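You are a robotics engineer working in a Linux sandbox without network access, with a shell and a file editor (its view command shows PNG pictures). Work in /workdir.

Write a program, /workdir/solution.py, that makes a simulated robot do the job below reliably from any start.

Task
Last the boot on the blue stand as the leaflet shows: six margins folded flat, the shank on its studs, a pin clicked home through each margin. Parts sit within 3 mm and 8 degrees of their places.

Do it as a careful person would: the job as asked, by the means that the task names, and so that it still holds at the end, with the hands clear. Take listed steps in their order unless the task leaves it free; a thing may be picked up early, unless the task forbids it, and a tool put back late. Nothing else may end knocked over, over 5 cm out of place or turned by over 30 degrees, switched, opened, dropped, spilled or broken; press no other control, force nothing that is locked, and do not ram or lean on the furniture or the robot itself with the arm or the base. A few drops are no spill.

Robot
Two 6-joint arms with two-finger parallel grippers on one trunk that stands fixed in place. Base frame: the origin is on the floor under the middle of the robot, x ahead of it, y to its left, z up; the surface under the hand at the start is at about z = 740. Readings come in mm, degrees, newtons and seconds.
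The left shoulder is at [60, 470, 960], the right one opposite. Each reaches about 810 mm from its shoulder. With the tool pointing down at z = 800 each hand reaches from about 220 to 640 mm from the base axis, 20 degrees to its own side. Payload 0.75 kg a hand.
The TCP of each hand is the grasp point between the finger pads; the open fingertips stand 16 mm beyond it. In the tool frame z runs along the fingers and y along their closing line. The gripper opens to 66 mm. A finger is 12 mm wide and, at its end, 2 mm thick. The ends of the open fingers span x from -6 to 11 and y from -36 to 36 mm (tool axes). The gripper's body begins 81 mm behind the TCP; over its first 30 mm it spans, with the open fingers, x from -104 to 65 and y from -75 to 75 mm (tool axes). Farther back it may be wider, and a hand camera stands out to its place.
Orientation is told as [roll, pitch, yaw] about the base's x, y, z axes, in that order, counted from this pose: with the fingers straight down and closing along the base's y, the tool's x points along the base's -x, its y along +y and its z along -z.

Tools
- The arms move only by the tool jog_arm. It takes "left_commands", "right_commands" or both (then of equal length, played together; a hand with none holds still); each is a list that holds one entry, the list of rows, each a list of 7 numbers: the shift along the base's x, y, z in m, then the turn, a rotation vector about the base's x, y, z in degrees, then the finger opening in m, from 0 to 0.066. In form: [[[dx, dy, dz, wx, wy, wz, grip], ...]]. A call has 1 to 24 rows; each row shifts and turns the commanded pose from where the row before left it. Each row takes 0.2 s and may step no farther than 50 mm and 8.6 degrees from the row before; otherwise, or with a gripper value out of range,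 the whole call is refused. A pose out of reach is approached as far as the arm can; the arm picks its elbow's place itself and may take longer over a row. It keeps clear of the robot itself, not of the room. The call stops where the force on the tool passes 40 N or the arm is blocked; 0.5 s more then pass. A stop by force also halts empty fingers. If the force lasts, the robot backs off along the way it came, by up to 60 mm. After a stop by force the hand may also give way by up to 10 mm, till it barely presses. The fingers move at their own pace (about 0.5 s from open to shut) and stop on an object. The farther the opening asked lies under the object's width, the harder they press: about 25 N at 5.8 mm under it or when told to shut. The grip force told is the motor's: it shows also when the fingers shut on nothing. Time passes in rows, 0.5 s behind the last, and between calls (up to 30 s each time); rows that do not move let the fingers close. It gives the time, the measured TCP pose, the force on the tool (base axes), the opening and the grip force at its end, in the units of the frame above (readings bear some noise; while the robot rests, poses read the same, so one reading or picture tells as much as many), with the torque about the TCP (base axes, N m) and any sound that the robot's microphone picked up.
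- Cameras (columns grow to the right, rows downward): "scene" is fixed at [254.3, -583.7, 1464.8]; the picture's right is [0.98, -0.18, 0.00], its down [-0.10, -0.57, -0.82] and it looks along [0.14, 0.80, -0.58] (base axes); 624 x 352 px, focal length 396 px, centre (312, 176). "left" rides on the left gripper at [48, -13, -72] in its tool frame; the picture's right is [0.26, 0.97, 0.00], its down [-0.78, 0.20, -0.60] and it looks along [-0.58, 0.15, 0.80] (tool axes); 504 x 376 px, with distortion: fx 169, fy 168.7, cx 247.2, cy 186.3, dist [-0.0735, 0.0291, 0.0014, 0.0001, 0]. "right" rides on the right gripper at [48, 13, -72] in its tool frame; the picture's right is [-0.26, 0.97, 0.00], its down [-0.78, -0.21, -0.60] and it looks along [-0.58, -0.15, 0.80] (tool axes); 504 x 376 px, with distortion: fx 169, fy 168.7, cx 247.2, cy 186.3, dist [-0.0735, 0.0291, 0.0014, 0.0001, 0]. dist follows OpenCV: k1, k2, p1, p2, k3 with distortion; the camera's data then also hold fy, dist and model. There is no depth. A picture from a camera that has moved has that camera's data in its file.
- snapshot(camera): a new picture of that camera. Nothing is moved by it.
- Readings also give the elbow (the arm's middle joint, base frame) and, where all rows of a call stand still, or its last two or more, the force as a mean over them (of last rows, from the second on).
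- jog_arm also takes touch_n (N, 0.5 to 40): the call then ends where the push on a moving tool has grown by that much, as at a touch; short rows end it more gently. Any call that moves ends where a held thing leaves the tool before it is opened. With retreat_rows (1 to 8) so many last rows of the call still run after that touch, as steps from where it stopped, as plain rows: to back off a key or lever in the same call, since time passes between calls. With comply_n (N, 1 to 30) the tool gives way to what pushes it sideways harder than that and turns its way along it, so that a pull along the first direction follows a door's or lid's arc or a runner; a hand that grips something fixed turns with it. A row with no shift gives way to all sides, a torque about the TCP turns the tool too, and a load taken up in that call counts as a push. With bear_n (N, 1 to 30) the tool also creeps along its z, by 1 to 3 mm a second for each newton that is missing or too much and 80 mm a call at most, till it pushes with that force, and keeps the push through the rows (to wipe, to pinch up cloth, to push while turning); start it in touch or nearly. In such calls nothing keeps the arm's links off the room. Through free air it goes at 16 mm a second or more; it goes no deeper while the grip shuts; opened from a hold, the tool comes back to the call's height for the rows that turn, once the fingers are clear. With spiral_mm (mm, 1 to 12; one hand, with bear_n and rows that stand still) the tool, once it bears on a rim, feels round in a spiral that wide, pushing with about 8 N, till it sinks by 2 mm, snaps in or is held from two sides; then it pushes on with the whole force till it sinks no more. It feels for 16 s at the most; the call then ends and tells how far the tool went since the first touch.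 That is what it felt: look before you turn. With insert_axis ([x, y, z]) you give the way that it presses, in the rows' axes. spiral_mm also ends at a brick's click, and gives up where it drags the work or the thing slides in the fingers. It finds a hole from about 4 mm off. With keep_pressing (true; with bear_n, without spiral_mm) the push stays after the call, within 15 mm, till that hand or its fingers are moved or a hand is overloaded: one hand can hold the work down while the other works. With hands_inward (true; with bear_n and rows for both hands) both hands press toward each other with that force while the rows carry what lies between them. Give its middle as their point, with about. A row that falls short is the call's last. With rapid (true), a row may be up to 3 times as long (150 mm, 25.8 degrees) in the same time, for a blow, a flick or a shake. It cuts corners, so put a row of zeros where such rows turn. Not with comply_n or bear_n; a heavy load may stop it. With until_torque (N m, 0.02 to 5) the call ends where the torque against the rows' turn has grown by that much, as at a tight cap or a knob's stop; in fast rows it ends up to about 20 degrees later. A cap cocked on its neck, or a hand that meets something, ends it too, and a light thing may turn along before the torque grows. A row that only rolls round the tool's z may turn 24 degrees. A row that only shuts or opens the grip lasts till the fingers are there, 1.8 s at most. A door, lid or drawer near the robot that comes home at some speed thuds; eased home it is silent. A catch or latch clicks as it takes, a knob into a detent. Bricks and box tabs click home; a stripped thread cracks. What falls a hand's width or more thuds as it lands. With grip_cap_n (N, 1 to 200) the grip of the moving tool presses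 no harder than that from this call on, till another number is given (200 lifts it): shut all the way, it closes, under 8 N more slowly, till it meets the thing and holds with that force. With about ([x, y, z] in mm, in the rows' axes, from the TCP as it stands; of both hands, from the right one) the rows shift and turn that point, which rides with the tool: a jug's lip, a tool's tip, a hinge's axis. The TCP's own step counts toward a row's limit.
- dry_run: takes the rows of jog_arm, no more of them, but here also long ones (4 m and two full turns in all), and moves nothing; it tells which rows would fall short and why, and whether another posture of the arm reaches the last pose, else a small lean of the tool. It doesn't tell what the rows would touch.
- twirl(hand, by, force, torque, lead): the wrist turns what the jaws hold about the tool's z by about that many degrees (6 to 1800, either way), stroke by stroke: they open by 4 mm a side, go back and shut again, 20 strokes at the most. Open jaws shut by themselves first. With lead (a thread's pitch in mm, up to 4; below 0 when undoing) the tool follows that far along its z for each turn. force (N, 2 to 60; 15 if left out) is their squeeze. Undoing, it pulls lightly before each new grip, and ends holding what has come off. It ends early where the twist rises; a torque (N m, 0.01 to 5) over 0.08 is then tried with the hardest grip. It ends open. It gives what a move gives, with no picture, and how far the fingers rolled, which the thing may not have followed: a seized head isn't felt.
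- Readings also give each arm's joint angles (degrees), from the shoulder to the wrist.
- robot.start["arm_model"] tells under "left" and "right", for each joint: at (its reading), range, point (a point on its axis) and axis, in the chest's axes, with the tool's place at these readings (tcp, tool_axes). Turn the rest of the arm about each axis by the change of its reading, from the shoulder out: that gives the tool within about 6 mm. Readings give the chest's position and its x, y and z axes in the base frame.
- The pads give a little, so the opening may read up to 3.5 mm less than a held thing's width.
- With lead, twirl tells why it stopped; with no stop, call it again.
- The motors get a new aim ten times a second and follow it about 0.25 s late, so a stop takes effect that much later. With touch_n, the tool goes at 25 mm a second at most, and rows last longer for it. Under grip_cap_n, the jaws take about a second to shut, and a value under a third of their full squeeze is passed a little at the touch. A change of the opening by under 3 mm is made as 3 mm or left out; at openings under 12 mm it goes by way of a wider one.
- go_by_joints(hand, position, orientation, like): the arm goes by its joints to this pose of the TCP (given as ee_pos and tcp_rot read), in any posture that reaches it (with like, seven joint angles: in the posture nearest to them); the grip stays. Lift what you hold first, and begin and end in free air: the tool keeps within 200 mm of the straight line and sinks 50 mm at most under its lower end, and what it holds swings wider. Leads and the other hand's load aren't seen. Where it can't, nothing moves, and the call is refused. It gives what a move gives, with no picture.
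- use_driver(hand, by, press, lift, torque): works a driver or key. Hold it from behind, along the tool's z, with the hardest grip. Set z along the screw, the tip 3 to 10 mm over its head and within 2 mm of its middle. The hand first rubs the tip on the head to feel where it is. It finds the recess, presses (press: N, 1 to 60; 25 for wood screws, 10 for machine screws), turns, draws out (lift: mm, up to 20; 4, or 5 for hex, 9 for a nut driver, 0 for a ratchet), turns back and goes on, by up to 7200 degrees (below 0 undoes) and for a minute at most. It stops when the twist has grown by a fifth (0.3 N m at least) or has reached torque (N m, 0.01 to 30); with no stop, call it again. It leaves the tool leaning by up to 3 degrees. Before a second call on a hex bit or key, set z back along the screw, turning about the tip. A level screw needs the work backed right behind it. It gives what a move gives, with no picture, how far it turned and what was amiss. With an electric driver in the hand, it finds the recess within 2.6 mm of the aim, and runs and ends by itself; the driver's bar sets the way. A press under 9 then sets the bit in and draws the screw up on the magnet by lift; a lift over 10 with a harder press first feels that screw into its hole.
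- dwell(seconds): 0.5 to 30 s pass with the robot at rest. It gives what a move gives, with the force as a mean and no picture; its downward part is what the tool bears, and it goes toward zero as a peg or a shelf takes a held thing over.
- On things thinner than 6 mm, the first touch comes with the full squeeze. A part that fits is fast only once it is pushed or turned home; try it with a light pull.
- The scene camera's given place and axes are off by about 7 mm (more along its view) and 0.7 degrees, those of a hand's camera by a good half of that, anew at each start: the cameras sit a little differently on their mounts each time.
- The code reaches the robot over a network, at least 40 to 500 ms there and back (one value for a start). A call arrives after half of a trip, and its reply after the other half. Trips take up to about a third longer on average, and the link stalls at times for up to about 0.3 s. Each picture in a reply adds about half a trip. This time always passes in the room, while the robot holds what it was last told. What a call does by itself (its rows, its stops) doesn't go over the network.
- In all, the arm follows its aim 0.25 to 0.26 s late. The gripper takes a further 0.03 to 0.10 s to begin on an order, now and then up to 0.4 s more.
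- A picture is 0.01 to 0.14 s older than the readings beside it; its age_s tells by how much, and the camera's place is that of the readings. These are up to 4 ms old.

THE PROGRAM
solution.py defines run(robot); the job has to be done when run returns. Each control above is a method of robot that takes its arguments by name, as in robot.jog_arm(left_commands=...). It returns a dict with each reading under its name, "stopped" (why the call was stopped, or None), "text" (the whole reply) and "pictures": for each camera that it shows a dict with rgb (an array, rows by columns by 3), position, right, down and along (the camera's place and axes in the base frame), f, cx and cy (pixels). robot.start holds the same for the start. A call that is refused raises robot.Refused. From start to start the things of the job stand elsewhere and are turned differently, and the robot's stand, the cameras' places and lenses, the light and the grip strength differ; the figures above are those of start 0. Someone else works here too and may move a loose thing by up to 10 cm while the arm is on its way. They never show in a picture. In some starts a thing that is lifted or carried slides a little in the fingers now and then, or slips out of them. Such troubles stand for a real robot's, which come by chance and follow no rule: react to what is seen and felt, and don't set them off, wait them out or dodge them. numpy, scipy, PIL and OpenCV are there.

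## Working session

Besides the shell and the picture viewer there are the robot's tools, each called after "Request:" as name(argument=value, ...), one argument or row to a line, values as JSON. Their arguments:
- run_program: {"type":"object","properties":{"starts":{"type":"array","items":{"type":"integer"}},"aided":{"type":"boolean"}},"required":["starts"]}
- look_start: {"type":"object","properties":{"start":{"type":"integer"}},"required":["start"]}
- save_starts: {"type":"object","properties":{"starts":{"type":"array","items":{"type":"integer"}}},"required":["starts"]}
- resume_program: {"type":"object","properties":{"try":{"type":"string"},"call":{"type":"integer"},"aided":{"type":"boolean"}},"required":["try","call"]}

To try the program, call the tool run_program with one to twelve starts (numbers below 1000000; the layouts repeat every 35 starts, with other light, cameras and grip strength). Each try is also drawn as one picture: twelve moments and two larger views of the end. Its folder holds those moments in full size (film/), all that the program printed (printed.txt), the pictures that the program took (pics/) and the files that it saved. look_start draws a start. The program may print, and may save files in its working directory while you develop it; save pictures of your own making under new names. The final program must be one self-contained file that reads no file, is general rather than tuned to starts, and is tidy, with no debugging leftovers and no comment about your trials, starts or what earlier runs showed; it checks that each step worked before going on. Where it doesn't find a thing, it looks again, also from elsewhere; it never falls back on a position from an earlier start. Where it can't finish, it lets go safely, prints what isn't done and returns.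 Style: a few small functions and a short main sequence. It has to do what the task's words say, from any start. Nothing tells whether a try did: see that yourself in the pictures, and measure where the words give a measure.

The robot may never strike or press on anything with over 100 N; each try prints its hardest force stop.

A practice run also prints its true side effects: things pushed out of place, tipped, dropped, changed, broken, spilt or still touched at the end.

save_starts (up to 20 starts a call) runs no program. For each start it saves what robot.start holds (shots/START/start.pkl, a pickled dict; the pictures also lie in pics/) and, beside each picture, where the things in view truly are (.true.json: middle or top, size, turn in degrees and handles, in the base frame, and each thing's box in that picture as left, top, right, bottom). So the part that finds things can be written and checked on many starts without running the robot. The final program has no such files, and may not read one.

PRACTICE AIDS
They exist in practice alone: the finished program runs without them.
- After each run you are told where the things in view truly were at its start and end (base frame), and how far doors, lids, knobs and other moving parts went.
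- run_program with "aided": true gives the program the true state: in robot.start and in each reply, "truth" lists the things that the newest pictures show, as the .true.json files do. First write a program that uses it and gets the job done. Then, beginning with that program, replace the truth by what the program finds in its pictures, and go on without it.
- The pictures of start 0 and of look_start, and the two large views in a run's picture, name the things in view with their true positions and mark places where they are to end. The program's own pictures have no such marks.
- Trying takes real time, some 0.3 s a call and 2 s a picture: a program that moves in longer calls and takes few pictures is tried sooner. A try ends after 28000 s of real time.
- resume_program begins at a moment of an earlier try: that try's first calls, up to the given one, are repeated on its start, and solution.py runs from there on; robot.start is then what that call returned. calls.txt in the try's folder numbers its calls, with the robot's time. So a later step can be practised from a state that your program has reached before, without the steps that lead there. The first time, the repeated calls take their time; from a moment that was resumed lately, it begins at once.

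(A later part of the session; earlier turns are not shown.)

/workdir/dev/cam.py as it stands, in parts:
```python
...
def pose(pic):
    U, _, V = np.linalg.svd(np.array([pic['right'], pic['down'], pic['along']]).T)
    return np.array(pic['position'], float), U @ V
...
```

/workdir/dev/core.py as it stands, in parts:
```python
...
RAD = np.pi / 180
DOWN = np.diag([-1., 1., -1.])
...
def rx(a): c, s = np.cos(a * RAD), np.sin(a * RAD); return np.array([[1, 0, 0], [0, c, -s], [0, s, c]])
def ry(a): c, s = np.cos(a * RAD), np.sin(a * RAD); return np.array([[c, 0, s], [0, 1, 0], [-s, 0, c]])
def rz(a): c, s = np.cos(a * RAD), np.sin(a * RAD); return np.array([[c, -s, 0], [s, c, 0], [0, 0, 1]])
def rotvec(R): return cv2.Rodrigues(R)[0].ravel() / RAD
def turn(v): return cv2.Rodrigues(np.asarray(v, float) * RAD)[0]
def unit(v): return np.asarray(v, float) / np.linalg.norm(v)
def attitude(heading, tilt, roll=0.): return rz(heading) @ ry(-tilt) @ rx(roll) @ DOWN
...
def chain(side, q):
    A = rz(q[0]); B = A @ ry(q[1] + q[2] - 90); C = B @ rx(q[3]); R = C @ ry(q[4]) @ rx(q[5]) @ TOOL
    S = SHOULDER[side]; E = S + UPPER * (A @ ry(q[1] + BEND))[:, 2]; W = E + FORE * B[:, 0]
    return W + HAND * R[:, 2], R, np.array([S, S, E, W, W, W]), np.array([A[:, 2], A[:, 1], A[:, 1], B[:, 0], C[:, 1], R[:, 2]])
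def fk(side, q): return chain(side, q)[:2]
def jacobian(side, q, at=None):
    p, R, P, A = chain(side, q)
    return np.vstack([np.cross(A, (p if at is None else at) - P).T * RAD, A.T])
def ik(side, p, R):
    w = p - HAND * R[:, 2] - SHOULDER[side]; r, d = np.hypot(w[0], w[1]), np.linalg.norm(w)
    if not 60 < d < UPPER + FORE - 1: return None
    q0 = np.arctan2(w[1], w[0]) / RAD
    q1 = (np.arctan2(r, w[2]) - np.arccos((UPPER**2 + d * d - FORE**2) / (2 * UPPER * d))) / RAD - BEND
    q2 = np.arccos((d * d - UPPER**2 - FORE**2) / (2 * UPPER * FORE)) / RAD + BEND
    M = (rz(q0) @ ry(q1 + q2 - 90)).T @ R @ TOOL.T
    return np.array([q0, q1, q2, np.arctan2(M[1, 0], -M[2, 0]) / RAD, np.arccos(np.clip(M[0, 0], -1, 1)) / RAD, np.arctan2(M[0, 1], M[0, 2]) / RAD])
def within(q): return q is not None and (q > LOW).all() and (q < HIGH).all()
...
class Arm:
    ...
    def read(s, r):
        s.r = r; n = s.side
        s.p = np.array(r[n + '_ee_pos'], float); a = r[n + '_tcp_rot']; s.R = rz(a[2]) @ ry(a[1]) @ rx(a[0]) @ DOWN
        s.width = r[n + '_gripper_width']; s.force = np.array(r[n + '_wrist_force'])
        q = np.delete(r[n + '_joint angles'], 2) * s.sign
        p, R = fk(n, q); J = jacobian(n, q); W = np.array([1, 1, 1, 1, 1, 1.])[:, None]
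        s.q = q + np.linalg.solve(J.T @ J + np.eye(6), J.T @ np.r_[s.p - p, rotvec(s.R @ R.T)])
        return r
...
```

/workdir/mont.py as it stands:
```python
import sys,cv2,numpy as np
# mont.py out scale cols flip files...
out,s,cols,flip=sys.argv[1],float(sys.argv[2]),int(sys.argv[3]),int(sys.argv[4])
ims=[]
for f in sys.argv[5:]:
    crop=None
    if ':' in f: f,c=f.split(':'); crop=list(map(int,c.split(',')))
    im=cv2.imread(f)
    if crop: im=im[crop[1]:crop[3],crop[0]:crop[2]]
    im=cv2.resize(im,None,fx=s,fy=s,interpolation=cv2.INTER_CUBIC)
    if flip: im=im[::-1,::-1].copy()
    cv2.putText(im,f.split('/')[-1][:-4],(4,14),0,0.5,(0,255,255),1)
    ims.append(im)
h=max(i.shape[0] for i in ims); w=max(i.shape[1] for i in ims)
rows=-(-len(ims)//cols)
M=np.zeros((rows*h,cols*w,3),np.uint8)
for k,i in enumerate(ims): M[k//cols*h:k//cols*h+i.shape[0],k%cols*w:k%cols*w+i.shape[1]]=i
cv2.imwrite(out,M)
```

View /workdir/v/a.png

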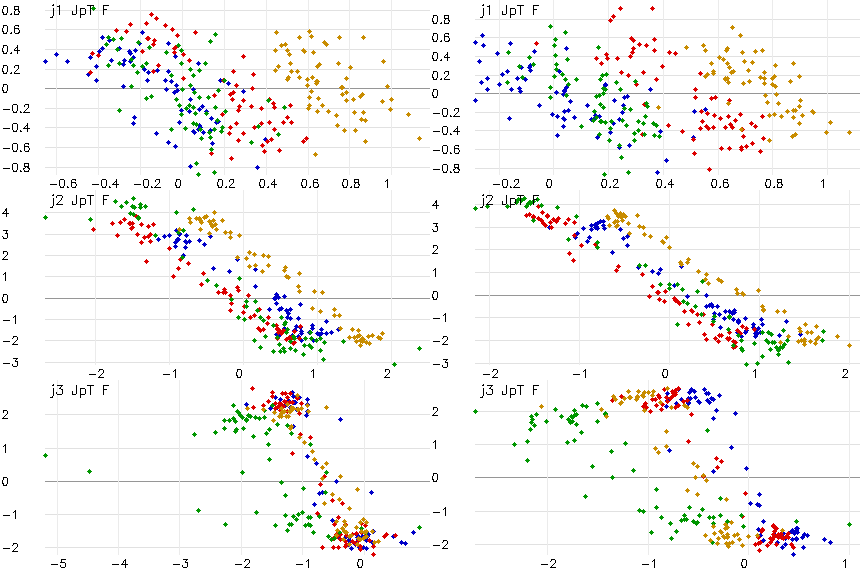

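```bash
cd /workdir; cat > dev/a10.py <<'E'
from cam import *
from scipy.optimize import least_squares
def grav(side,q):
    p,R,P,A=chain(side,q)
    ms=[(0.8,(P[1]+P[2])/2,1),(0.75,P[2]+(P[3]-P[2])*0.55,2),(0.8,P[3]+R[:,2]*95-R[:,0]*12,5)]
    return np.array([sum(m*np.cross((c-P[j])/1000,[0,0,-9.81])@A[j] for m,c,k in ms if k>=j) for j in range(6)])
class Rb: pass
for f in ['runs/005_start0/D.pkl','runs/005_start1/D.pkl']:
  D,_=pickle.load(open(f,'rb'))
  for side in('left','right'):
    S=[]
    for tag,sd,cp,cR,r in D:
        if sd!=side: continue
        rb=Rb(); rb.start=r; a=Arm.__new__(Arm); a.side=side; a.sign=np.array([1, 1, 1, 1, 1, 1.]) if side == 'right' else np.array([-1, 1, 1, -1, 1, -1.]); a.read(r)
        p,R,P,A=chain(side,a.q); tau=np.cross(A,(P[3]-P)/1000)@a.force+A@np.array(r[side+'_wrist_torque'])
        S.append((tag,cp,cR,a.q,tau,grav(side,a.q)))
    q=np.array([s[3] for s in S]); tau=np.array([s[4] for s in S]); g=np.array([s[5] for s in S]); dq=np.diff(q,axis=0,prepend=q[:1]); step=np.array([s[0] in('step','hold') for s in S])
    def E(x): return np.array([(lambda k:k if k is not None else s[3])(ik(side,s[1]+x[:3],turn(x[3:6])@s[2])) for s in S])-q
    def res(x):
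        e=E(x); return np.r_[((e+tau*x[6:12]-g*x[12:18])[step]*[1,1,1,1,1,1]).ravel(),x[:6]*.02,x[12:18]*.5]
    s=least_squares(res,np.zeros(18),loss='soft_l1',f_scale=.15); x=s.x; e=E(x)
    print(f,side,'cart',x[:6],'\n  1/K',x[6:12],'grav',x[12:18],'rms',(e+tau*x[6:12]-g*x[12:18])[step].std(0))
    for j in range(6):
      for nm,m in(('small',step&(np.abs(dq[:,j])>0.2)),('large',~step&(np.abs(dq[:,j])>1))):
        if m.sum()<6: continue
        sg=np.sign(dq[m,j]); X=np.c_[np.ones(m.sum()),sg]
        if j==1: X=np.c_[X,g[m,j]-5,sg*(g[m,j]-5)]
        b=np.linalg.lstsq(X,e[m,j],rcond=None)[0]; bt=np.linalg.lstsq(X,tau[m,j],rcond=None)[0]
        print('   j',j+1,nm,m.sum(),'e',b,round((e[m,j]-X@b).std(),2),'tau',bt,round((tau[m,j]-X@bt).std(),2), g[m,j].min().round(1),g[m,j].max().round(1))
E
timeout 500 python3 dev/a10.py
```

```text
runs/005_start0/D.pkl left cart [-2.31  0.16  0.83 -0.39  0.04 -0.33] 
  1/K [ 0.41  0.37  0.26  1.47  0.55 -2.66] grav [ 0.   -0.1  -0.03  6.15 -0.04 -0.03] rms [0.16 0.23 0.27 0.19 0.2  0.36]
   j 1 small 50 e [-0.01  0.2 ] 0.09 tau [ 0.   -0.37] 0.18 0.0 0.0
   j 1 large 30 e [-0.05  0.28] 0.24 tau [-0.   -0.28] 0.27 0.0 0.0
   j 2 small 58 e [-0.7   0.95 -0.13  0.07] 0.2 tau [ 0.74 -2.29  0.09 -0.29] 0.3 4.2 8.8
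   j 2 large 34 e [-0.71  1.05 -0.14  0.04] 0.42 tau [ 0.64 -2.26  0.11 -0.25] 0.26 4.1 8.9
   j 3 small 107 e [-0.18  0.49] 0.25 tau [ 0.24 -1.87] 0.37 3.2 4.1
   j 3 large 38 e [-0.02  0.57] 0.8 tau [ 0.18 -1.73] 0.48 3.1 4.1
   j 4 small 30 e [0.02 0.23] 0.15 tau [-0.   -0.09] 0.02 -0.1 0.1
   j 4 large 37 e [-0.04  0.34] 0.43 tau [ 0.01 -0.1 ] 0.03 -0.1 0.1
   j 5 small 83 e [-0.    0.27] 0.19 tau [ 0.   -0.45] 0.03 -0.2 0.6
   j 5 large 39 e [-0.12  0.42] 0.43 tau [ 0.02 -0.41] 0.04 -0.3 0.6
   j 6 small 63 e [0.14 0.26] 0.29 tau [0.   0.01] 0.05 -0.0 0.0
   j 6 large 41 e [0.2  0.36] 0.37 tau [ 0.   -0.01] 0.05 -0.0 0.0
runs/005_start0/D.pkl right cart [-2.68 -2.8  11.44  1.29  0.1   0.24] 
  1/K [0.23 0.38 0.27 0.78 0.67 2.85] grav [-0.   -0.19  0.05  0.04 -0.04 -0.  ] rms [0.11 0.13 0.14 0.07 0.16 0.15]
   j 1 small 19 e [0.02 0.1 ] 0.06 tau [ 0.02 -0.23] 0.21 0.0 0.0
   j 1 large 12 e [0.09 0.18] 0.1 tau [ 0.08 -0.26] 0.19 0.0 0.0
   j 2 small 14 e [-2.15  1.46  0.65 -0.46] 0.05 tau [ 0.49 -2.74  0.28 -0.03] 0.11 5.9 6.6
   j 2 large 8 e [-1.6   1.17  0.06  0.04] 0.11 tau [-0.11 -2.83  0.75  0.1 ] 0.16 6.0 6.6
   j 3 small 24 e [0.05 0.48] 0.11 tau [ 0.25 -1.79] 0.15 3.0 3.2
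   j 3 large 12 e [0.24 0.56] 0.28 tau [ 0.27 -1.89] 0.14 3.0 3.2
   j 4 large 14 e [-0.12  0.36] 0.18 tau [-0.02 -0.11] 0.03 -0.1 0.1
   j 5 small 22 e [-0.06  0.36] 0.15 tau [ 0.01 -0.47] 0.03 0.0 0.1
   j 5 large 10 e [-0.09  0.47] 0.29 tau [-0.01 -0.41] 0.06 0.0 0.1
   j 6 small 19 e [0.03 0.15] 0.06 tau [-0.   -0.03] 0.02 0.0 0.0
   j 6 large 12 e [-0.    0.31] 0.28 tau [-0.01 -0.01] 0.06 -0.0 0.0
runs/005_start1/D.pkl left cart [-2.36 -0.29  3.48 -0.7   0.32 -0.69] 
  1/K [ 0.36  0.39  0.26  1.53  0.62 -4.71] grav [ 0.   -0.09 -0.02 11.25  0.14  0.  ] rms [0.19 0.21 0.22 0.23 0.17 0.53]
   j 1 small 54 e [-0.07  0.19] 0.17 tau [-0.01 -0.33] 0.2 0.0 0.0
   j 1 large 31 e [-0.07  0.24] 0.16 tau [ 0.   -0.21] 0.31 0.0 0.0
   j 2 small 60 e [-0.65  0.94 -0.16  0.1 ] 0.19 tau [ 0.73 -2.42  0.04 -0.21] 0.36 4.4 8.8
   j 2 large 35 e [-0.61  1.03 -0.19  0.12] 0.25 tau [ 0.77 -2.28  0.03 -0.24] 0.26 4.1 8.9
   j 3 small 117 e [-0.13  0.53] 0.22 tau [ 0.24 -1.86] 0.39 3.2 4.1
   j 3 large 40 e [-0.11  0.55] 0.45 tau [ 0.15 -1.79] 0.46 3.2 4.1
   j 4 small 34 e [0.04 0.17] 0.17 tau [ 0.   -0.09] 0.02 -0.1 0.1
   j 4 large 38 e [-0.12  0.32] 0.38 tau [ 0.01 -0.1 ] 0.04 -0.1 0.2
   j 5 small 83 e [-0.04  0.23] 0.17 tau [ 0.   -0.37] 0.03 -0.2 0.6
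   j 5 large 40 e [0.01 0.34] 0.32 tau [ 0.01 -0.32] 0.04 -0.3 0.6
   j 6 small 72 e [0.28 0.17] 0.56 tau [0.   0.02] 0.05 -0.0 0.0
   j 6 large 39 e [0.54 0.24] 0.4 tau [0.01 0.01] 0.05 -0.0 0.0
runs/005_start1/D.pkl right cart [-4.14 -4.27  4.88  0.8   1.01  0.1 ] 
  1/K [0.26 0.39 0.21 0.42 0.56 2.8 ] grav [-0.   -0.07  0.09 -0.03 -0.02 -0.01] rms [0.08 0.11 0.13 0.04 0.09 0.1 ]
   j 1 small 19 e [-0.01  0.1 ] 0.04 tau [ 0.1  -0.23] 0.19 0.0 0.0
   j 1 large 12 e [-0.07  0.2 ] 0.11 tau [-0.01 -0.27] 0.23 0.0 0.0
   j 2 small 14 e [-0.67  0.65 -0.09  0.36] 0.08 tau [ 0.1  -1.7   0.67 -0.96] 0.2 5.9 6.6
   j 2 large 8 e [-0.36  1.27 -0.21 -0.04] 0.14 tau [-0.1  -3.15  0.55  0.36] 0.17 6.0 6.6
   j 3 small 29 e [0.23 0.43] 0.15 tau [ 0.27 -2.08] 0.18 3.0 3.2
   j 3 large 12 e [0.07 0.61] 0.23 tau [ 0.22 -2.01] 0.13 2.9 3.2
   j 4 large 13 e [0.04 0.33] 0.2 tau [-0.01 -0.09] 0.04 -0.1 0.1
   j 5 small 21 e [0.01 0.26] 0.08 tau [-0.01 -0.46] 0.02 0.0 0.1
   j 5 large 10 e [0.18 0.36] 0.21 tau [ 0.01 -0.41] 0.04 0.0 0.1
   j 6 small 21 e [0.1  0.14] 0.05 tau [-0.04 -0.03] 0.03 0.0 0.0
   j 6 large 12 e [-0.25  0.35] 0.26 tau [-0.02 -0.  ] 0.06 -0.0 0.0
```

```bash
cd /workdir; cat > dev/a11.py <<'E'
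from cam import *
LOG,_=pickle.load(open('runs/006_start0/log.pkl','rb'))
A=[];b=[];dd=[];RR=[]
for l in LOG:
    r=l['r']; p=np.array(r['left_ee_pos']); a=r['left_tcp_rot']; R=rz(a[2]) @ ry(a[1]) @ rx(a[0]) @ DOWN
    c,Rc=pose(l['pic']); qj=np.delete(r['left_joint angles'],2)*[-1,1,1,-1,1,-1]; pj,Rj=fk('left',qj)
    dd.append(np.r_[p-pj,rotvec(R@Rj.T)]); RR.append(R.T@Rc)
    A.append(np.c_[R,np.eye(3)]); b.append(c-p)
dd=np.array(dd); print('ee - fk(joints)',dd.mean(0),dd.std(0))
MR=Rotation.from_matrix(RR).mean().as_matrix(); print(MR.T.round(5).tolist(), np.std([rotvec(MR.T@k) for k in RR],0))
x=np.linalg.lstsq(np.vstack(A),np.concatenate(b),rcond=None)[0]; print(x,(np.vstack(A)@x-np.concatenate(b)).reshape(-1,3).std(0))
for n in('left','right'):
    Z=[];RR=[]
    for s in range(40):
        d=pickle.load(open(f'shots/{s}/start.pkl','rb')); m=d['arm_model'][n]
        q=np.delete(m['at'],2)*([-1,1,1,-1,1,-1] if n=='left' else np.ones(6)); p,R=fk(n,q); c,Rc=pose(d['pictures'][n])
        Z.append(np.r_[R.T@(c-p),p-d[n+'_ee_pos'],p-np.array(m['tcp'])-[0,0,960]]); RR.append(R.T@Rc)
    Z=np.array(Z); MR=Rotation.from_matrix(RR).mean().as_matrix(); print(n,Z.mean(0),Z.std(0),MR.T.round(5).tolist(), np.std([rotvec(MR.T@k) for k in RR],0))
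E
python3 dev/a11.py
```

```text
ee - fk(joints) [-0.32  0.14  0.18 -0.03 -0.02  0.04] [0.19 0.31 0.27 0.06 0.06 0.06]
[[0.25777, 0.96621, -0.00059], [-0.77521, 0.20645, -0.59701], [-0.57671, 0.15435, 0.80223]] [0.05 0.05 0.05]
[ 48.32 -12.79 -72.35  -1.07   0.22  -0.26] [0.19 0.17 0.15]
left [ 48.67 -12.51 -72.21   0.16  -0.29  -0.14   0.18  -0.35  -0.14] [0.68 0.77 0.12 0.12 0.13 0.11 0.06 0.05 0.08] [[0.25655, 0.96653, 0.00018], [-0.77512, 0.20586, -0.59734], [-0.57738, 0.15311, 0.80199]] [0.05 0.05 0.05]
right [ 48.55  12.52 -72.93   0.15   0.43  -0.17   0.15   0.36  -0.18] [0.52 0.46 0.41 0.13 0.1  0.11 0.07 0.04 0.08] [[-0.25701, 0.96641, -0.00033], [-0.77501, -0.20631, -0.59732], [-0.57732, -0.15327, 0.802]] [0.05 0.05 0.05]
```

```bash
cd /workdir; python3 - <<'E'
s=open('dev/core.py').read()
head=s[:s.index('PLAY = ')]
open('dev/core.py','w').write(head+'''
SOFT = np.array([0.6, 0.38, 0.26, 2., 0.6, 2.])
TIP = np.array([3.4, 0, 16.])
LOG = []; MOVES = []
def slack(side, q):
    p, R, P, A = chain(side, q)
    load = 9.81e-3 * np.hypot(*((0.4 * P[2] + 0.75 * (0.45 * P[2] + 0.55 * P[3]) + 0.8 * (P[3] + 95 * R[:, 2]) - 1.95 * P[1])[:2]))
    return np.array([0, -0.05 - 0.13 * load, -0.1, 0, 0, 0]), np.array([0.13, 0.5 + 0.08 * load, 0.45, 0.17, 0.24, 0.13])
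class Arm:
    def __init__(s, robot, side):
        s.robot, s.side = robot, side
        s.sign = np.ones(6) if side == 'right' else np.array([-1, 1, 1, -1, 1, -1.])
        s.zero = np.zeros(6); s.read(robot.start); s.grip = 66.
        s.aim = s.raw + slack(side, s.raw)[0]; s.way = np.zeros(6)
        p, R = fk(side, s.raw); pic = robot.start['pictures'][side]
        U, _, V = np.linalg.svd(np.array([pic['right'], pic['down'], pic['along']]).T)
        s.mount0 = np.array([48.4, -12.6 if side == 'left' else 12.6, -72.4]), R.T @ U @ V
        s.mount = s.mount0
    @property
    def q(s): return s.raw + s.zero
    def pose(s): return fk(s.side, s.q)
    def at(s, point=TIP): p, R = s.pose(); return p + R @ point
    def read(s, r):
        s.r = r; n = s.side; a = r[n + '_tcp_rot']
        s.width = r[n + '_gripper_width']; s.force = np.array(r[n + '_wrist_force'])
        q = np.delete(r[n + '_joint angles'], 2) * s.sign
        p, R, P, A = chain(n, q); J = jacobian(n, q)
        miss = np.r_[r[n + '_ee_pos'] - p, rotvec(rz(a[2]) @ ry(a[1]) @ rx(a[0]) @ DOWN @ R.T)]
        s.raw = q + np.linalg.solve(J.T @ J + np.eye(6), J.T @ miss)
        s.torque = np.cross(A, (P[3] - P) / 1000) @ s.force + A @ r[n + '_wrist_torque']
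        return r
    def send(s, aims, hold=0, **kw):
        rows = []; g = float(np.clip(s.grip, 0, 66)) / 1000; p, R = fk(s.side, s.aim)
        for a in aims:
            p2, R2 = fk(s.side, a); d, w = p2 - p, rotvec(R2 @ R.T); p, R = p2, R2
            n = int(max(np.linalg.norm(d) / 48, np.linalg.norm(w) / 8.3)) + 1
            rows += [[*map(float, d / n / 1000), *map(float, w / n), g]] * n; s.aim = a
        rows += [[0.] * 6 + [g]] * hold
        for i in range(0, len(rows), 24):
            r = s.read(s.robot.jog_arm(**{s.side + '_commands': [rows[i:i + 24]]}, **kw))
            if r['stopped']: print('STOP', r['stopped']); break
        extra = [k for k in r['text'].split('\\n') if k.split(':')[0].split('_')[0].split(' ')[0] not in ('clock', 'left', 'right', 'chest') or 'short' in k]
        if extra: print('TEXT', extra)
        MOVES.append((s.side, s.aim.copy(), s.raw.copy(), s.torque.copy(), s.force.copy(), r['clock']))
        return r
    def follow(s, path, push=None, hold=0, free=True, **kw):
        held, aim, aims = s.q.copy(), s.aim.copy(), []
        for q in path:
            sag, play = slack(s.side, q); go = np.abs(q - held) > 0.05
            s.way = np.where(go, np.sign(q - held), s.way); held = np.where(go, q, held)
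            aim = np.where(go, q - s.zero + sag + s.way * play, aim); aims.append(aim)
        before = s.q.copy()
        r = s.send(aims, hold, **kw)
        if free:
            sag, play = slack(s.side, s.q); lead = s.aim - s.raw - sag
            slid = np.abs(s.q - before) > 0.15
            s.aim = s.aim - 0.7 * (lead - np.where(slid, s.way * play, lead.clip(-play, play)))
        return r
    def travel(s, q, speed=1., **kw):
        p, R = s.pose(); p2, R2 = fk(s.side, q)
        span = max(np.abs(q - s.q).max() / 6, np.linalg.norm(p2 - p) / 30, np.linalg.norm(rotvec(R2 @ R.T)) / 6) / speed
        n = int(span + 0.6 * min(span, 2)) + 1
        return s.follow([s.q + (q - s.q) * (1 - (1 - k / n) ** 1.25) for k in range(1, n + 1)], **kw)
    def joints(s, p, R, point=TIP):
        q = ik(s.side, np.asarray(p, float) - R @ point, R)
        if not within(q): raise RuntimeError('out of reach %s %s' % (p, q))
        return q
    def glide(s, stops, R, point=TIP, step=6., **kw):
        a, path = s.at(point), []
        for b in stops:
            b = np.asarray(b, float); n = int(np.linalg.norm(b - a) / step) + 1
            path += [s.joints(a + (b - a) * k / n, R, point) for k in range(1, n + 1)]; a = b
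        return s.follow(path, **kw)
    def settle(s, p, R, point=TIP, tol=0.6, tries=6):
        goal = s.joints(p, R, point)
        for k in range(tries):
            miss = p - s.at(point)
            if np.linalg.norm(miss) < tol and np.abs(goal - s.q).max() < 1.5: break
            if np.linalg.norm(miss) > 4 or np.abs(goal - s.q).max() > 1.2: s.follow([goal]); continue
            J = jacobian(s.side, s.q, s.at(point))[:3]; W = np.diag([1, 0.01, 0.6, 1, 2, 0.3])
            s.follow([s.q + W @ J.T @ np.linalg.solve(J @ W @ J.T + 0.05 * np.eye(3), miss)])
        return k
    def lean(s, force, point=TIP, ahead=0., hold=1, **kw):
        J = jacobian(s.side, s.q, s.at(point)); sag, play = slack(s.side, s.q)
        dq = np.linalg.solve(J.T @ J + 1e-3 * np.eye(6), J.T @ np.r_[unit(force), 0, 0, 0]); s.way = np.sign(dq)
        aim = s.raw + sag + (dq / 0.03).clip(-1, 1) * play + dq * ahead + SOFT * (J[:3].T @ force) / RAD / 1000
        return s.send([(s.aim + aim) / 2, aim], hold, **kw)
    def snap(s, tag='', cam=None):
        r = s.robot.snapshot(camera=cam or s.side); s.truth = r.get('truth')
        LOG.append(dict(tag=tag, side=s.side, pic=r['pictures'][cam or s.side], truth=r.get('truth'), raw=s.raw.copy(), zero=s.zero.copy(), mount=s.mount, width=s.width))
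        return r['pictures'][cam or s.side]
def save(): pickle.dump((LOG, MOVES), open('log.pkl', 'wb'))
def guard(main):
    def run(robot):
        import signal, traceback
        def bang(*a): raise TimeoutError('watchdog')
        try: signal.signal(signal.SIGALRM, bang); signal.alarm(2400)
        except ValueError: print('no watchdog')
        try: main(robot)
        except Exception: traceback.print_exc(); print(traceback.format_exc())
        save(); print(' ' * 1900)
    return run
''')
E
cat > dev/e4.py <<'E'
HINGE = [(-40.3, -53), (-35.5, 0), (-31, 53), (39.3, -53), (35.8, 0), (31.6, 53)]
def main(robot):
    L, Rr = Arm(robot, 'left'), Arm(robot, 'right')
    L.zero = np.array([-0.9, 0.35, -0.26, 2.65, -1.32, 0.67]); B = np.array([467.45, 276, 916])
    Rr.travel(ik('right', np.array([300, -400, 1050.]), attitude(10, 0)))
    L.grip = 0; R = attitude(0, 15)
    L.travel(L.joints(B + [0, 0, 100], R)); L.snap('before')
    for x, y in HINGE:
        s = -np.sign(x); H = B + [x, y, 2]; u = np.array([s, 0, 0.])
        a = H - u * 15 + [0, 0, 32]
        L.glide([a], R, step=15); print('n', L.settle(a, R, tol=1), L.at() - H)
        a = H - u * 15 + [0, 0, 10]
        L.glide([a], R); print('n', L.settle(a, R, tol=1), L.at() - H)
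        L.glide([H + u * 7 + [0, 0, 10], H + u * 11 + [0, 0, 6]], R, step=3, free=False); print('swept', L.at() - H, L.force, L.torque)
        for F in (2, 5, 10):
            L.lean(np.array([0, 0, -F]), ahead=2); print('lean', F, L.at() - H, L.force, L.torque, L.aim - L.raw)
        L.glide([L.at() + [0, 0, 30]], R); print('up', L.at() - H)
        L.snap('folded'); print([(t['name'], t['now']) for t in L.truth if 'now' in t])
    L.grip = 66
    for p, R in [(B + [30, 0, 70], attitude(0, 0)), (B + [0, 0, 50], attitude(-30, 45)), (B + [25, 0, 25], attitude(-30, 50))]:
        L.travel(L.joints(p, R), hold=2); L.snap('after')
    print([(t['name'], t['now']) for t in L.truth if 'now' in t])
run = guard(main)
E
cat dev/core.py dev/e4.py > solution.py
```

```text
(no output)
```

Request:
run_program(
  starts=[0],
  aided=true,
)

```text
start 0: the program ran to its end; ended at 101 s after 82 calls; force stops 0; side effects: none; picture: runs/007_start0/film.png
truly, at the start (base frame, mm): steel shank middle [493.0, 30.0, 762.0], turned -90.0 degrees; red lasting pin middle [311.0, 7.0, 746.0], turned 82.0 degrees; red lasting pin middle [574.0, 115.0, 746.0], turned -91.0 degrees; red lasting pin middle [383.0, -58.0, 746.0], turned 104.0 degrees; red lasting pin middle [324.0, 117.0, 746.0], turned -60.0 degrees; red lasting pin middle [454.0, -105.0, 746.0], turned -177.0 degrees; red lasting pin middle [297.0, 186.0, 746.0], turned 150.0 degrees; near waist margin middle [430.0, 274.0, 926.0], turned to 75.9 degrees (shut 0.0, open 80.0); near heel margin middle [434.0, 327.0, 926.0], turned to 77.1 degrees (shut 0.0, open 80.0); near ball margin middle [424.0, 221.0, 926.0], turned to 77.9 degrees (shut 0.0, open 80.0); far waist margin middle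 [496.0, 274.0, 926.0], turned to 74.1 degrees (shut 0.0, open 80.0); far heel margin middle [492.0, 327.0, 926.0], turned to 74.5 degrees (shut 0.0, open 80.0); far ball margin middle [500.0, 221.0, 926.0], turned to 76.6 degrees (shut 0.0, open 80.0); pin block middle [448.0, 30.0, 750.0], turned -90.0 degrees; orange heel lift middle [460.0, -220.0, 744.0], turned -88.0 degrees; brown heel lift middle [369.0, -310.0, 744.0], turned -100.0 degrees
truly, at the end (base frame, mm): steel shank middle [493.0, 30.0, 762.0], turned -90.0 degrees; red lasting pin middle [311.0, 7.0, 746.0], turned 82.0 degrees; red lasting pin middle [574.0, 115.0, 746.0], turned -91.0 degrees; red lasting pin middle [383.0, -58.0, 746.0], turned 104.0 degrees; red lasting pin middle [324.0, 117.0, 746.0], turned -60.0 degrees; red lasting pin middle [297.0, 186.0, 746.0], turned 150.0 degrees; far waist margin middle [489.0, 273.0, 917.0], turned to -0.0 degrees (shut 0.0, open 80.0); near waist margin middle [437.0, 273.0, 917.0], turned to -0.0 degrees (shut 0.0, open 80.0); far heel margin middle [486.0, 327.0, 917.0], turned to -0.0 degrees (shut 0.0, open 80.0); far ball margin middle [493.0, 221.0, 917.0], turned to -0.0 degrees (shut 0.0, open 80.0); near heel margin middle [441.0, 327.0, 917.0], turned to -0.0 degrees (shut 0.0, open 80.0); near ball margin middle [432.0, 221.0, 917.0], turned to -0.0 degrees (shut 0.0, open 80.0); press bar middle [338.0, -495.0, 746.0], turned -90.0 degrees; pin block middle [448.0, 30.0, 750.0], turned -90.0 degrees; brown heel lift middle [369.0, -310.0, 744.0], turned -100.0 degrees; lasting leaflet middle [720.0, 44.0, 873.0], turned -87.0 degrees
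truly, parts that move: near waist margin turns from 0 (shut) to 80 (open) degrees: 75.9 at the start, -0 to 75.9 on the way, -0 at the end; near heel margin turns from 0 (shut) to 80 (open) degrees: 77.1 at the start, -0 to 77.1 on the way, -0 at the end; near ball margin turns from 0 (shut) to 80 (open) degrees: 77.9 at the start, -0 to 77.9 on the way, -0 at the end; far waist margin turns from 0 (shut) to 80 (open) degrees: 74.1 at the start, -0 to 74.1 on the way, -0 at the end; far heel margin turns from 0 (shut) to 80 (open) degrees: 74.5 at the start, -0 to 74.5 on the way, -0 at the end; far ball margin turns from 0 (shut) to 80 (open) degrees: 76.6 at the start, -0 to 76.6 on the way, -0 at the end
ean 5 [-8.89  1.21  1.22] [ 5.6 -3.8 19.5] [-0.62 -6.16 -5.62  0.11  0.55 -0.  ] [-0.    1.19  0.87 -0.13 -0.21 -0.04]
lean 10 [-8.76  1.38  1.23] [ 6.7 -2.6 28.4] [-0.19 -9.56 -8.12  0.11  0.58  0.15] [-0.02  2.08  1.3  -0.27 -0.11 -0.16]
up [-9.06  2.9  27.96]
[('far heel margin', -0.0), ('near heel margin', -0.0), ('far waist margin', -0.0), ('near waist margin', -0.0), ('far ball margin', -0.0), ('near ball margin', -0.0)]
[('far waist margin', -0.0), ('near waist margin', -0.0), ('far heel margin', -0.0), ('far ball margin', -0.0), ('near heel margin', -0.0), ('near ball margin', -0.0)]
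```

```bash
cd /workdir; D=$(ls -d runs/* | tail -1); echo $D; cut -c1-250 $D/printed.txt | head -70
```

```text
runs/007_start0
n 1 [-15.26  -0.36  31.29]
n 2 [-14.68   0.05  10.44]
swept [ 9.96 -1.44  6.13] [-14.3   8.5  -0.9] [-0.57 -2.09  2.42 -0.11  0.44 -0.07]
lean 2 [10.79 -0.9   2.18] [ 8.6 -6.   9.7] [ 0.15 -1.74 -3.44 -0.04  0.41  0.  ] [-0.1   0.59 -0.1  -0.18  0.81 -0.15]
lean 5 [10.96 -0.9   2.13] [ 7.1 -5.3 21.5] [ 0.04 -6.66 -6.45 -0.05  0.53  0.  ] [ 0.04  1.32  0.65 -0.34  0.03  0.12]
lean 10 [11.04 -0.93  2.07] [ 6.9 -6.9 31. ] [ -0.62 -10.22  -9.08  -0.03   0.62   0.1 ] [ 0.01  2.25  0.96 -0.54  0.31 -0.07]
up [11.43 -1.66 29.78]
[('near ball margin', -0.0), ('near waist margin', 75.9), ('far ball margin', 76.6), ('far waist margin', 74.1), ('near heel margin', 77.1), ('far heel margin', 74.5)]
n 2 [-14.97   0.35  32.29]
n 2 [-14.48   0.09   9.33]
swept [ 6.99 -0.74  3.91] [-17.1   7.1   1.3] [-0.81 -3.1   2.33  0.05  0.56 -0.01]
lean 2 [ 8.38 -0.66  1.78] [10.1 -6.5 17.2] [-0.2  -3.92 -5.63 -0.02  0.54  0.02] [-0.08  0.69  0.1  -0.15  0.74 -0.21]
lean 5 [ 8.49 -0.63  1.76] [ 5.9 -3.3 24.1] [ 0.05 -7.32 -6.86 -0.03  0.57  0.03] [-0.    1.5   0.36 -0.21  0.45 -0.12]
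lean 10 [ 8.62 -0.51  1.74] [ 7.5 -4.5 32.5] [ -0.09 -10.    -9.32   0.     0.65   0.08] [ 0.04  2.31  0.77 -0.58  0.6   0.19]
up [ 7.98  0.3  29.83]
[('near waist margin', -0.0), ('near heel margin', 77.1), ('near ball margin', -0.0), ('far waist margin', 74.1), ('far ball margin', 76.6)]
n 3 [-15.32  -0.07  31.26]
n 3 [-14.37  -0.1   10.43]
swept [ 6.93 -0.55  3.44] [-21.    6.2  -2.1] [-0.66 -2.5   3.71 -0.16  0.5  -0.11]
lean 2 [ 7.74 -0.38  1.76] [ 1.4 -0.6 13.6] [ 0.06 -4.13 -3.38 -0.11  0.54 -0.05] [-0.03  0.42  0.68 -0.06 -0.25 -0.15]
lean 5 [ 8.18 -0.23  1.26] [-1.4 -0.9 20. ] [-0.52 -7.34 -5.3   0.14  0.06  0.06] [-0.07  1.16  0.79 -0.03 -0.08 -0.26]
lean 10 [8.29 0.04 1.19] [ 5.6 -2.6 30.2] [-0.09 -9.18 -8.34  0.14  0.68  0.05] [-0.05  1.95  1.3  -0.23 -0.19 -0.2 ]
up [ 8.54 -0.89 30.25]
[('near heel margin', -0.0), ('near waist margin', -0.0), ('far waist margin', 74.1), ('near ball margin', -0.0), ('far ball margin', 76.6)]
n 2 [15.03 -0.26 31.91]
n 1 [14.87 -0.23  9.07]
swept [-6.95  1.45  4.86] [ 23.6 -11.8  -0.2] [ 1.1   5.01 -1.75 -0.08  0.38 -0.01]
lean 2 [-7.59  1.14  0.55] [-0.5  0.9 10.2] [ 0.21 -4.54 -2.59 -0.06  0.26  0.03] [ 0.1   0.34  0.32 -0.12  0.    0.02]
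lean 5 [-7.45  1.17  0.47] [ 7.3 -3.8 22.8] [ 0.29 -8.44 -6.71  0.09  0.55  0.06] [-0.02  1.31  0.73 -0.18 -0.05 -0.19]
lean 10 [-7.43  1.25  0.39] [ 4.3 -3.  27.3] [ -0.09 -11.    -7.76   0.13   0.54   0.04] [-0.    2.2   1.3  -0.46 -0.13 -0.19]
up [-6.69  0.47 29.83]
[('far ball margin', -0.0), ('far waist margin', 74.1), ('near ball margin', -0.0), ('near waist margin', -0.0), ('far heel margin', 74.5), ('near heel margin', -0.0)]
n 3 [15.14  0.39 31.95]
n 3 [14.38 -0.27  9.52]
swept [-6.48  1.08  6.16] [21.9 -9.2  0.8] [ 0.59  4.14 -2.15 -0.07  0.36 -0.04]
lean 2 [-6.97  1.01  2.82] [-5.8  1.8  6.4] [-0.38 -3.64 -1.1   0.07  0.13  0.02] [ 0.05  0.28  0.63 -0.02 -0.42 -0.12]
lean 5 [-7.33  0.91  0.39] [-2.7 -0.4 14.2] [-0.64 -6.28 -3.6   0.08  0.19  0.01] [ 0.01  0.93  0.9  -0.07 -0.33 -0.17]
lean 10 [-7.19  0.97  0.31] [ 0.9 -0.7 24.7] [ -0.09 -10.29  -6.99   0.02   0.1    0.  ] [-0.01  2.16  1.22 -0.38 -0.02 -0.17]
up [-5.98 -0.27 29.99]
[('far waist margin', -0.0), ('far heel margin', 74.5), ('far ball margin', -0.0), ('near waist margin', -0.0), ('near heel margin', -0.0), ('near ball margin', -0.0)]
n 3 [15.46  0.33 32.68]
n 0 [14.74  0.69 10.5 ]
swept [-8.27  1.58  6.51] [18.6 -5.5  2.7] [ 0.42  2.79 -2.33 -0.04  0.49 -0.  ]
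lean 2 [-9.14  1.15  1.39] [ 2.5 -1.9  8.2] [-0.35 -2.32 -2.15  0.03  0.46  0.01] [ 0.14  0.3   0.19 -0.15  0.16  0.05]
lean 5 [-8.89  1.21  1.22] [ 5.6 -3.8 19.5] [-0.62 -6.16 -5.62  0.11  0.55 -0.  ] [-0.    1.19  0.87 -0.13 -0.21 -0.04]
lean 10 [-8.76  1.38  1.23] [ 6.7 -2.6 28.4] [-0.19 -9.56 -8.12  0.11  0.58  0.15] [-0.02  2.08  1.3  -0.27 -0.11 -0.16]
up [-9.06  2.9  27.96]
[('far heel margin', -0.0), ('near heel margin', -0.0), ('far waist margin', -0.0), ('near waist margin', -0.0), ('far ball margin', -0.0), ('near ball margin', -0.0)]
[('far waist margin', -0.0), ('near waist margin', -0.0), ('far heel margin', -0.0), ('far ball margin', -0.0), ('near heel margin', -0.0), ('near ball margin', -0.0)]
                                                                                                                                                                                                                                                          
```

```bash
cd /workdir; P=runs/007_start0/pics; python3 mont.py v/a.png 2.2 2 0 $(ls $P/*_left.png | tail -4 | sed 's/$/:60,0,460,230/')
```

```text
(no output)
```

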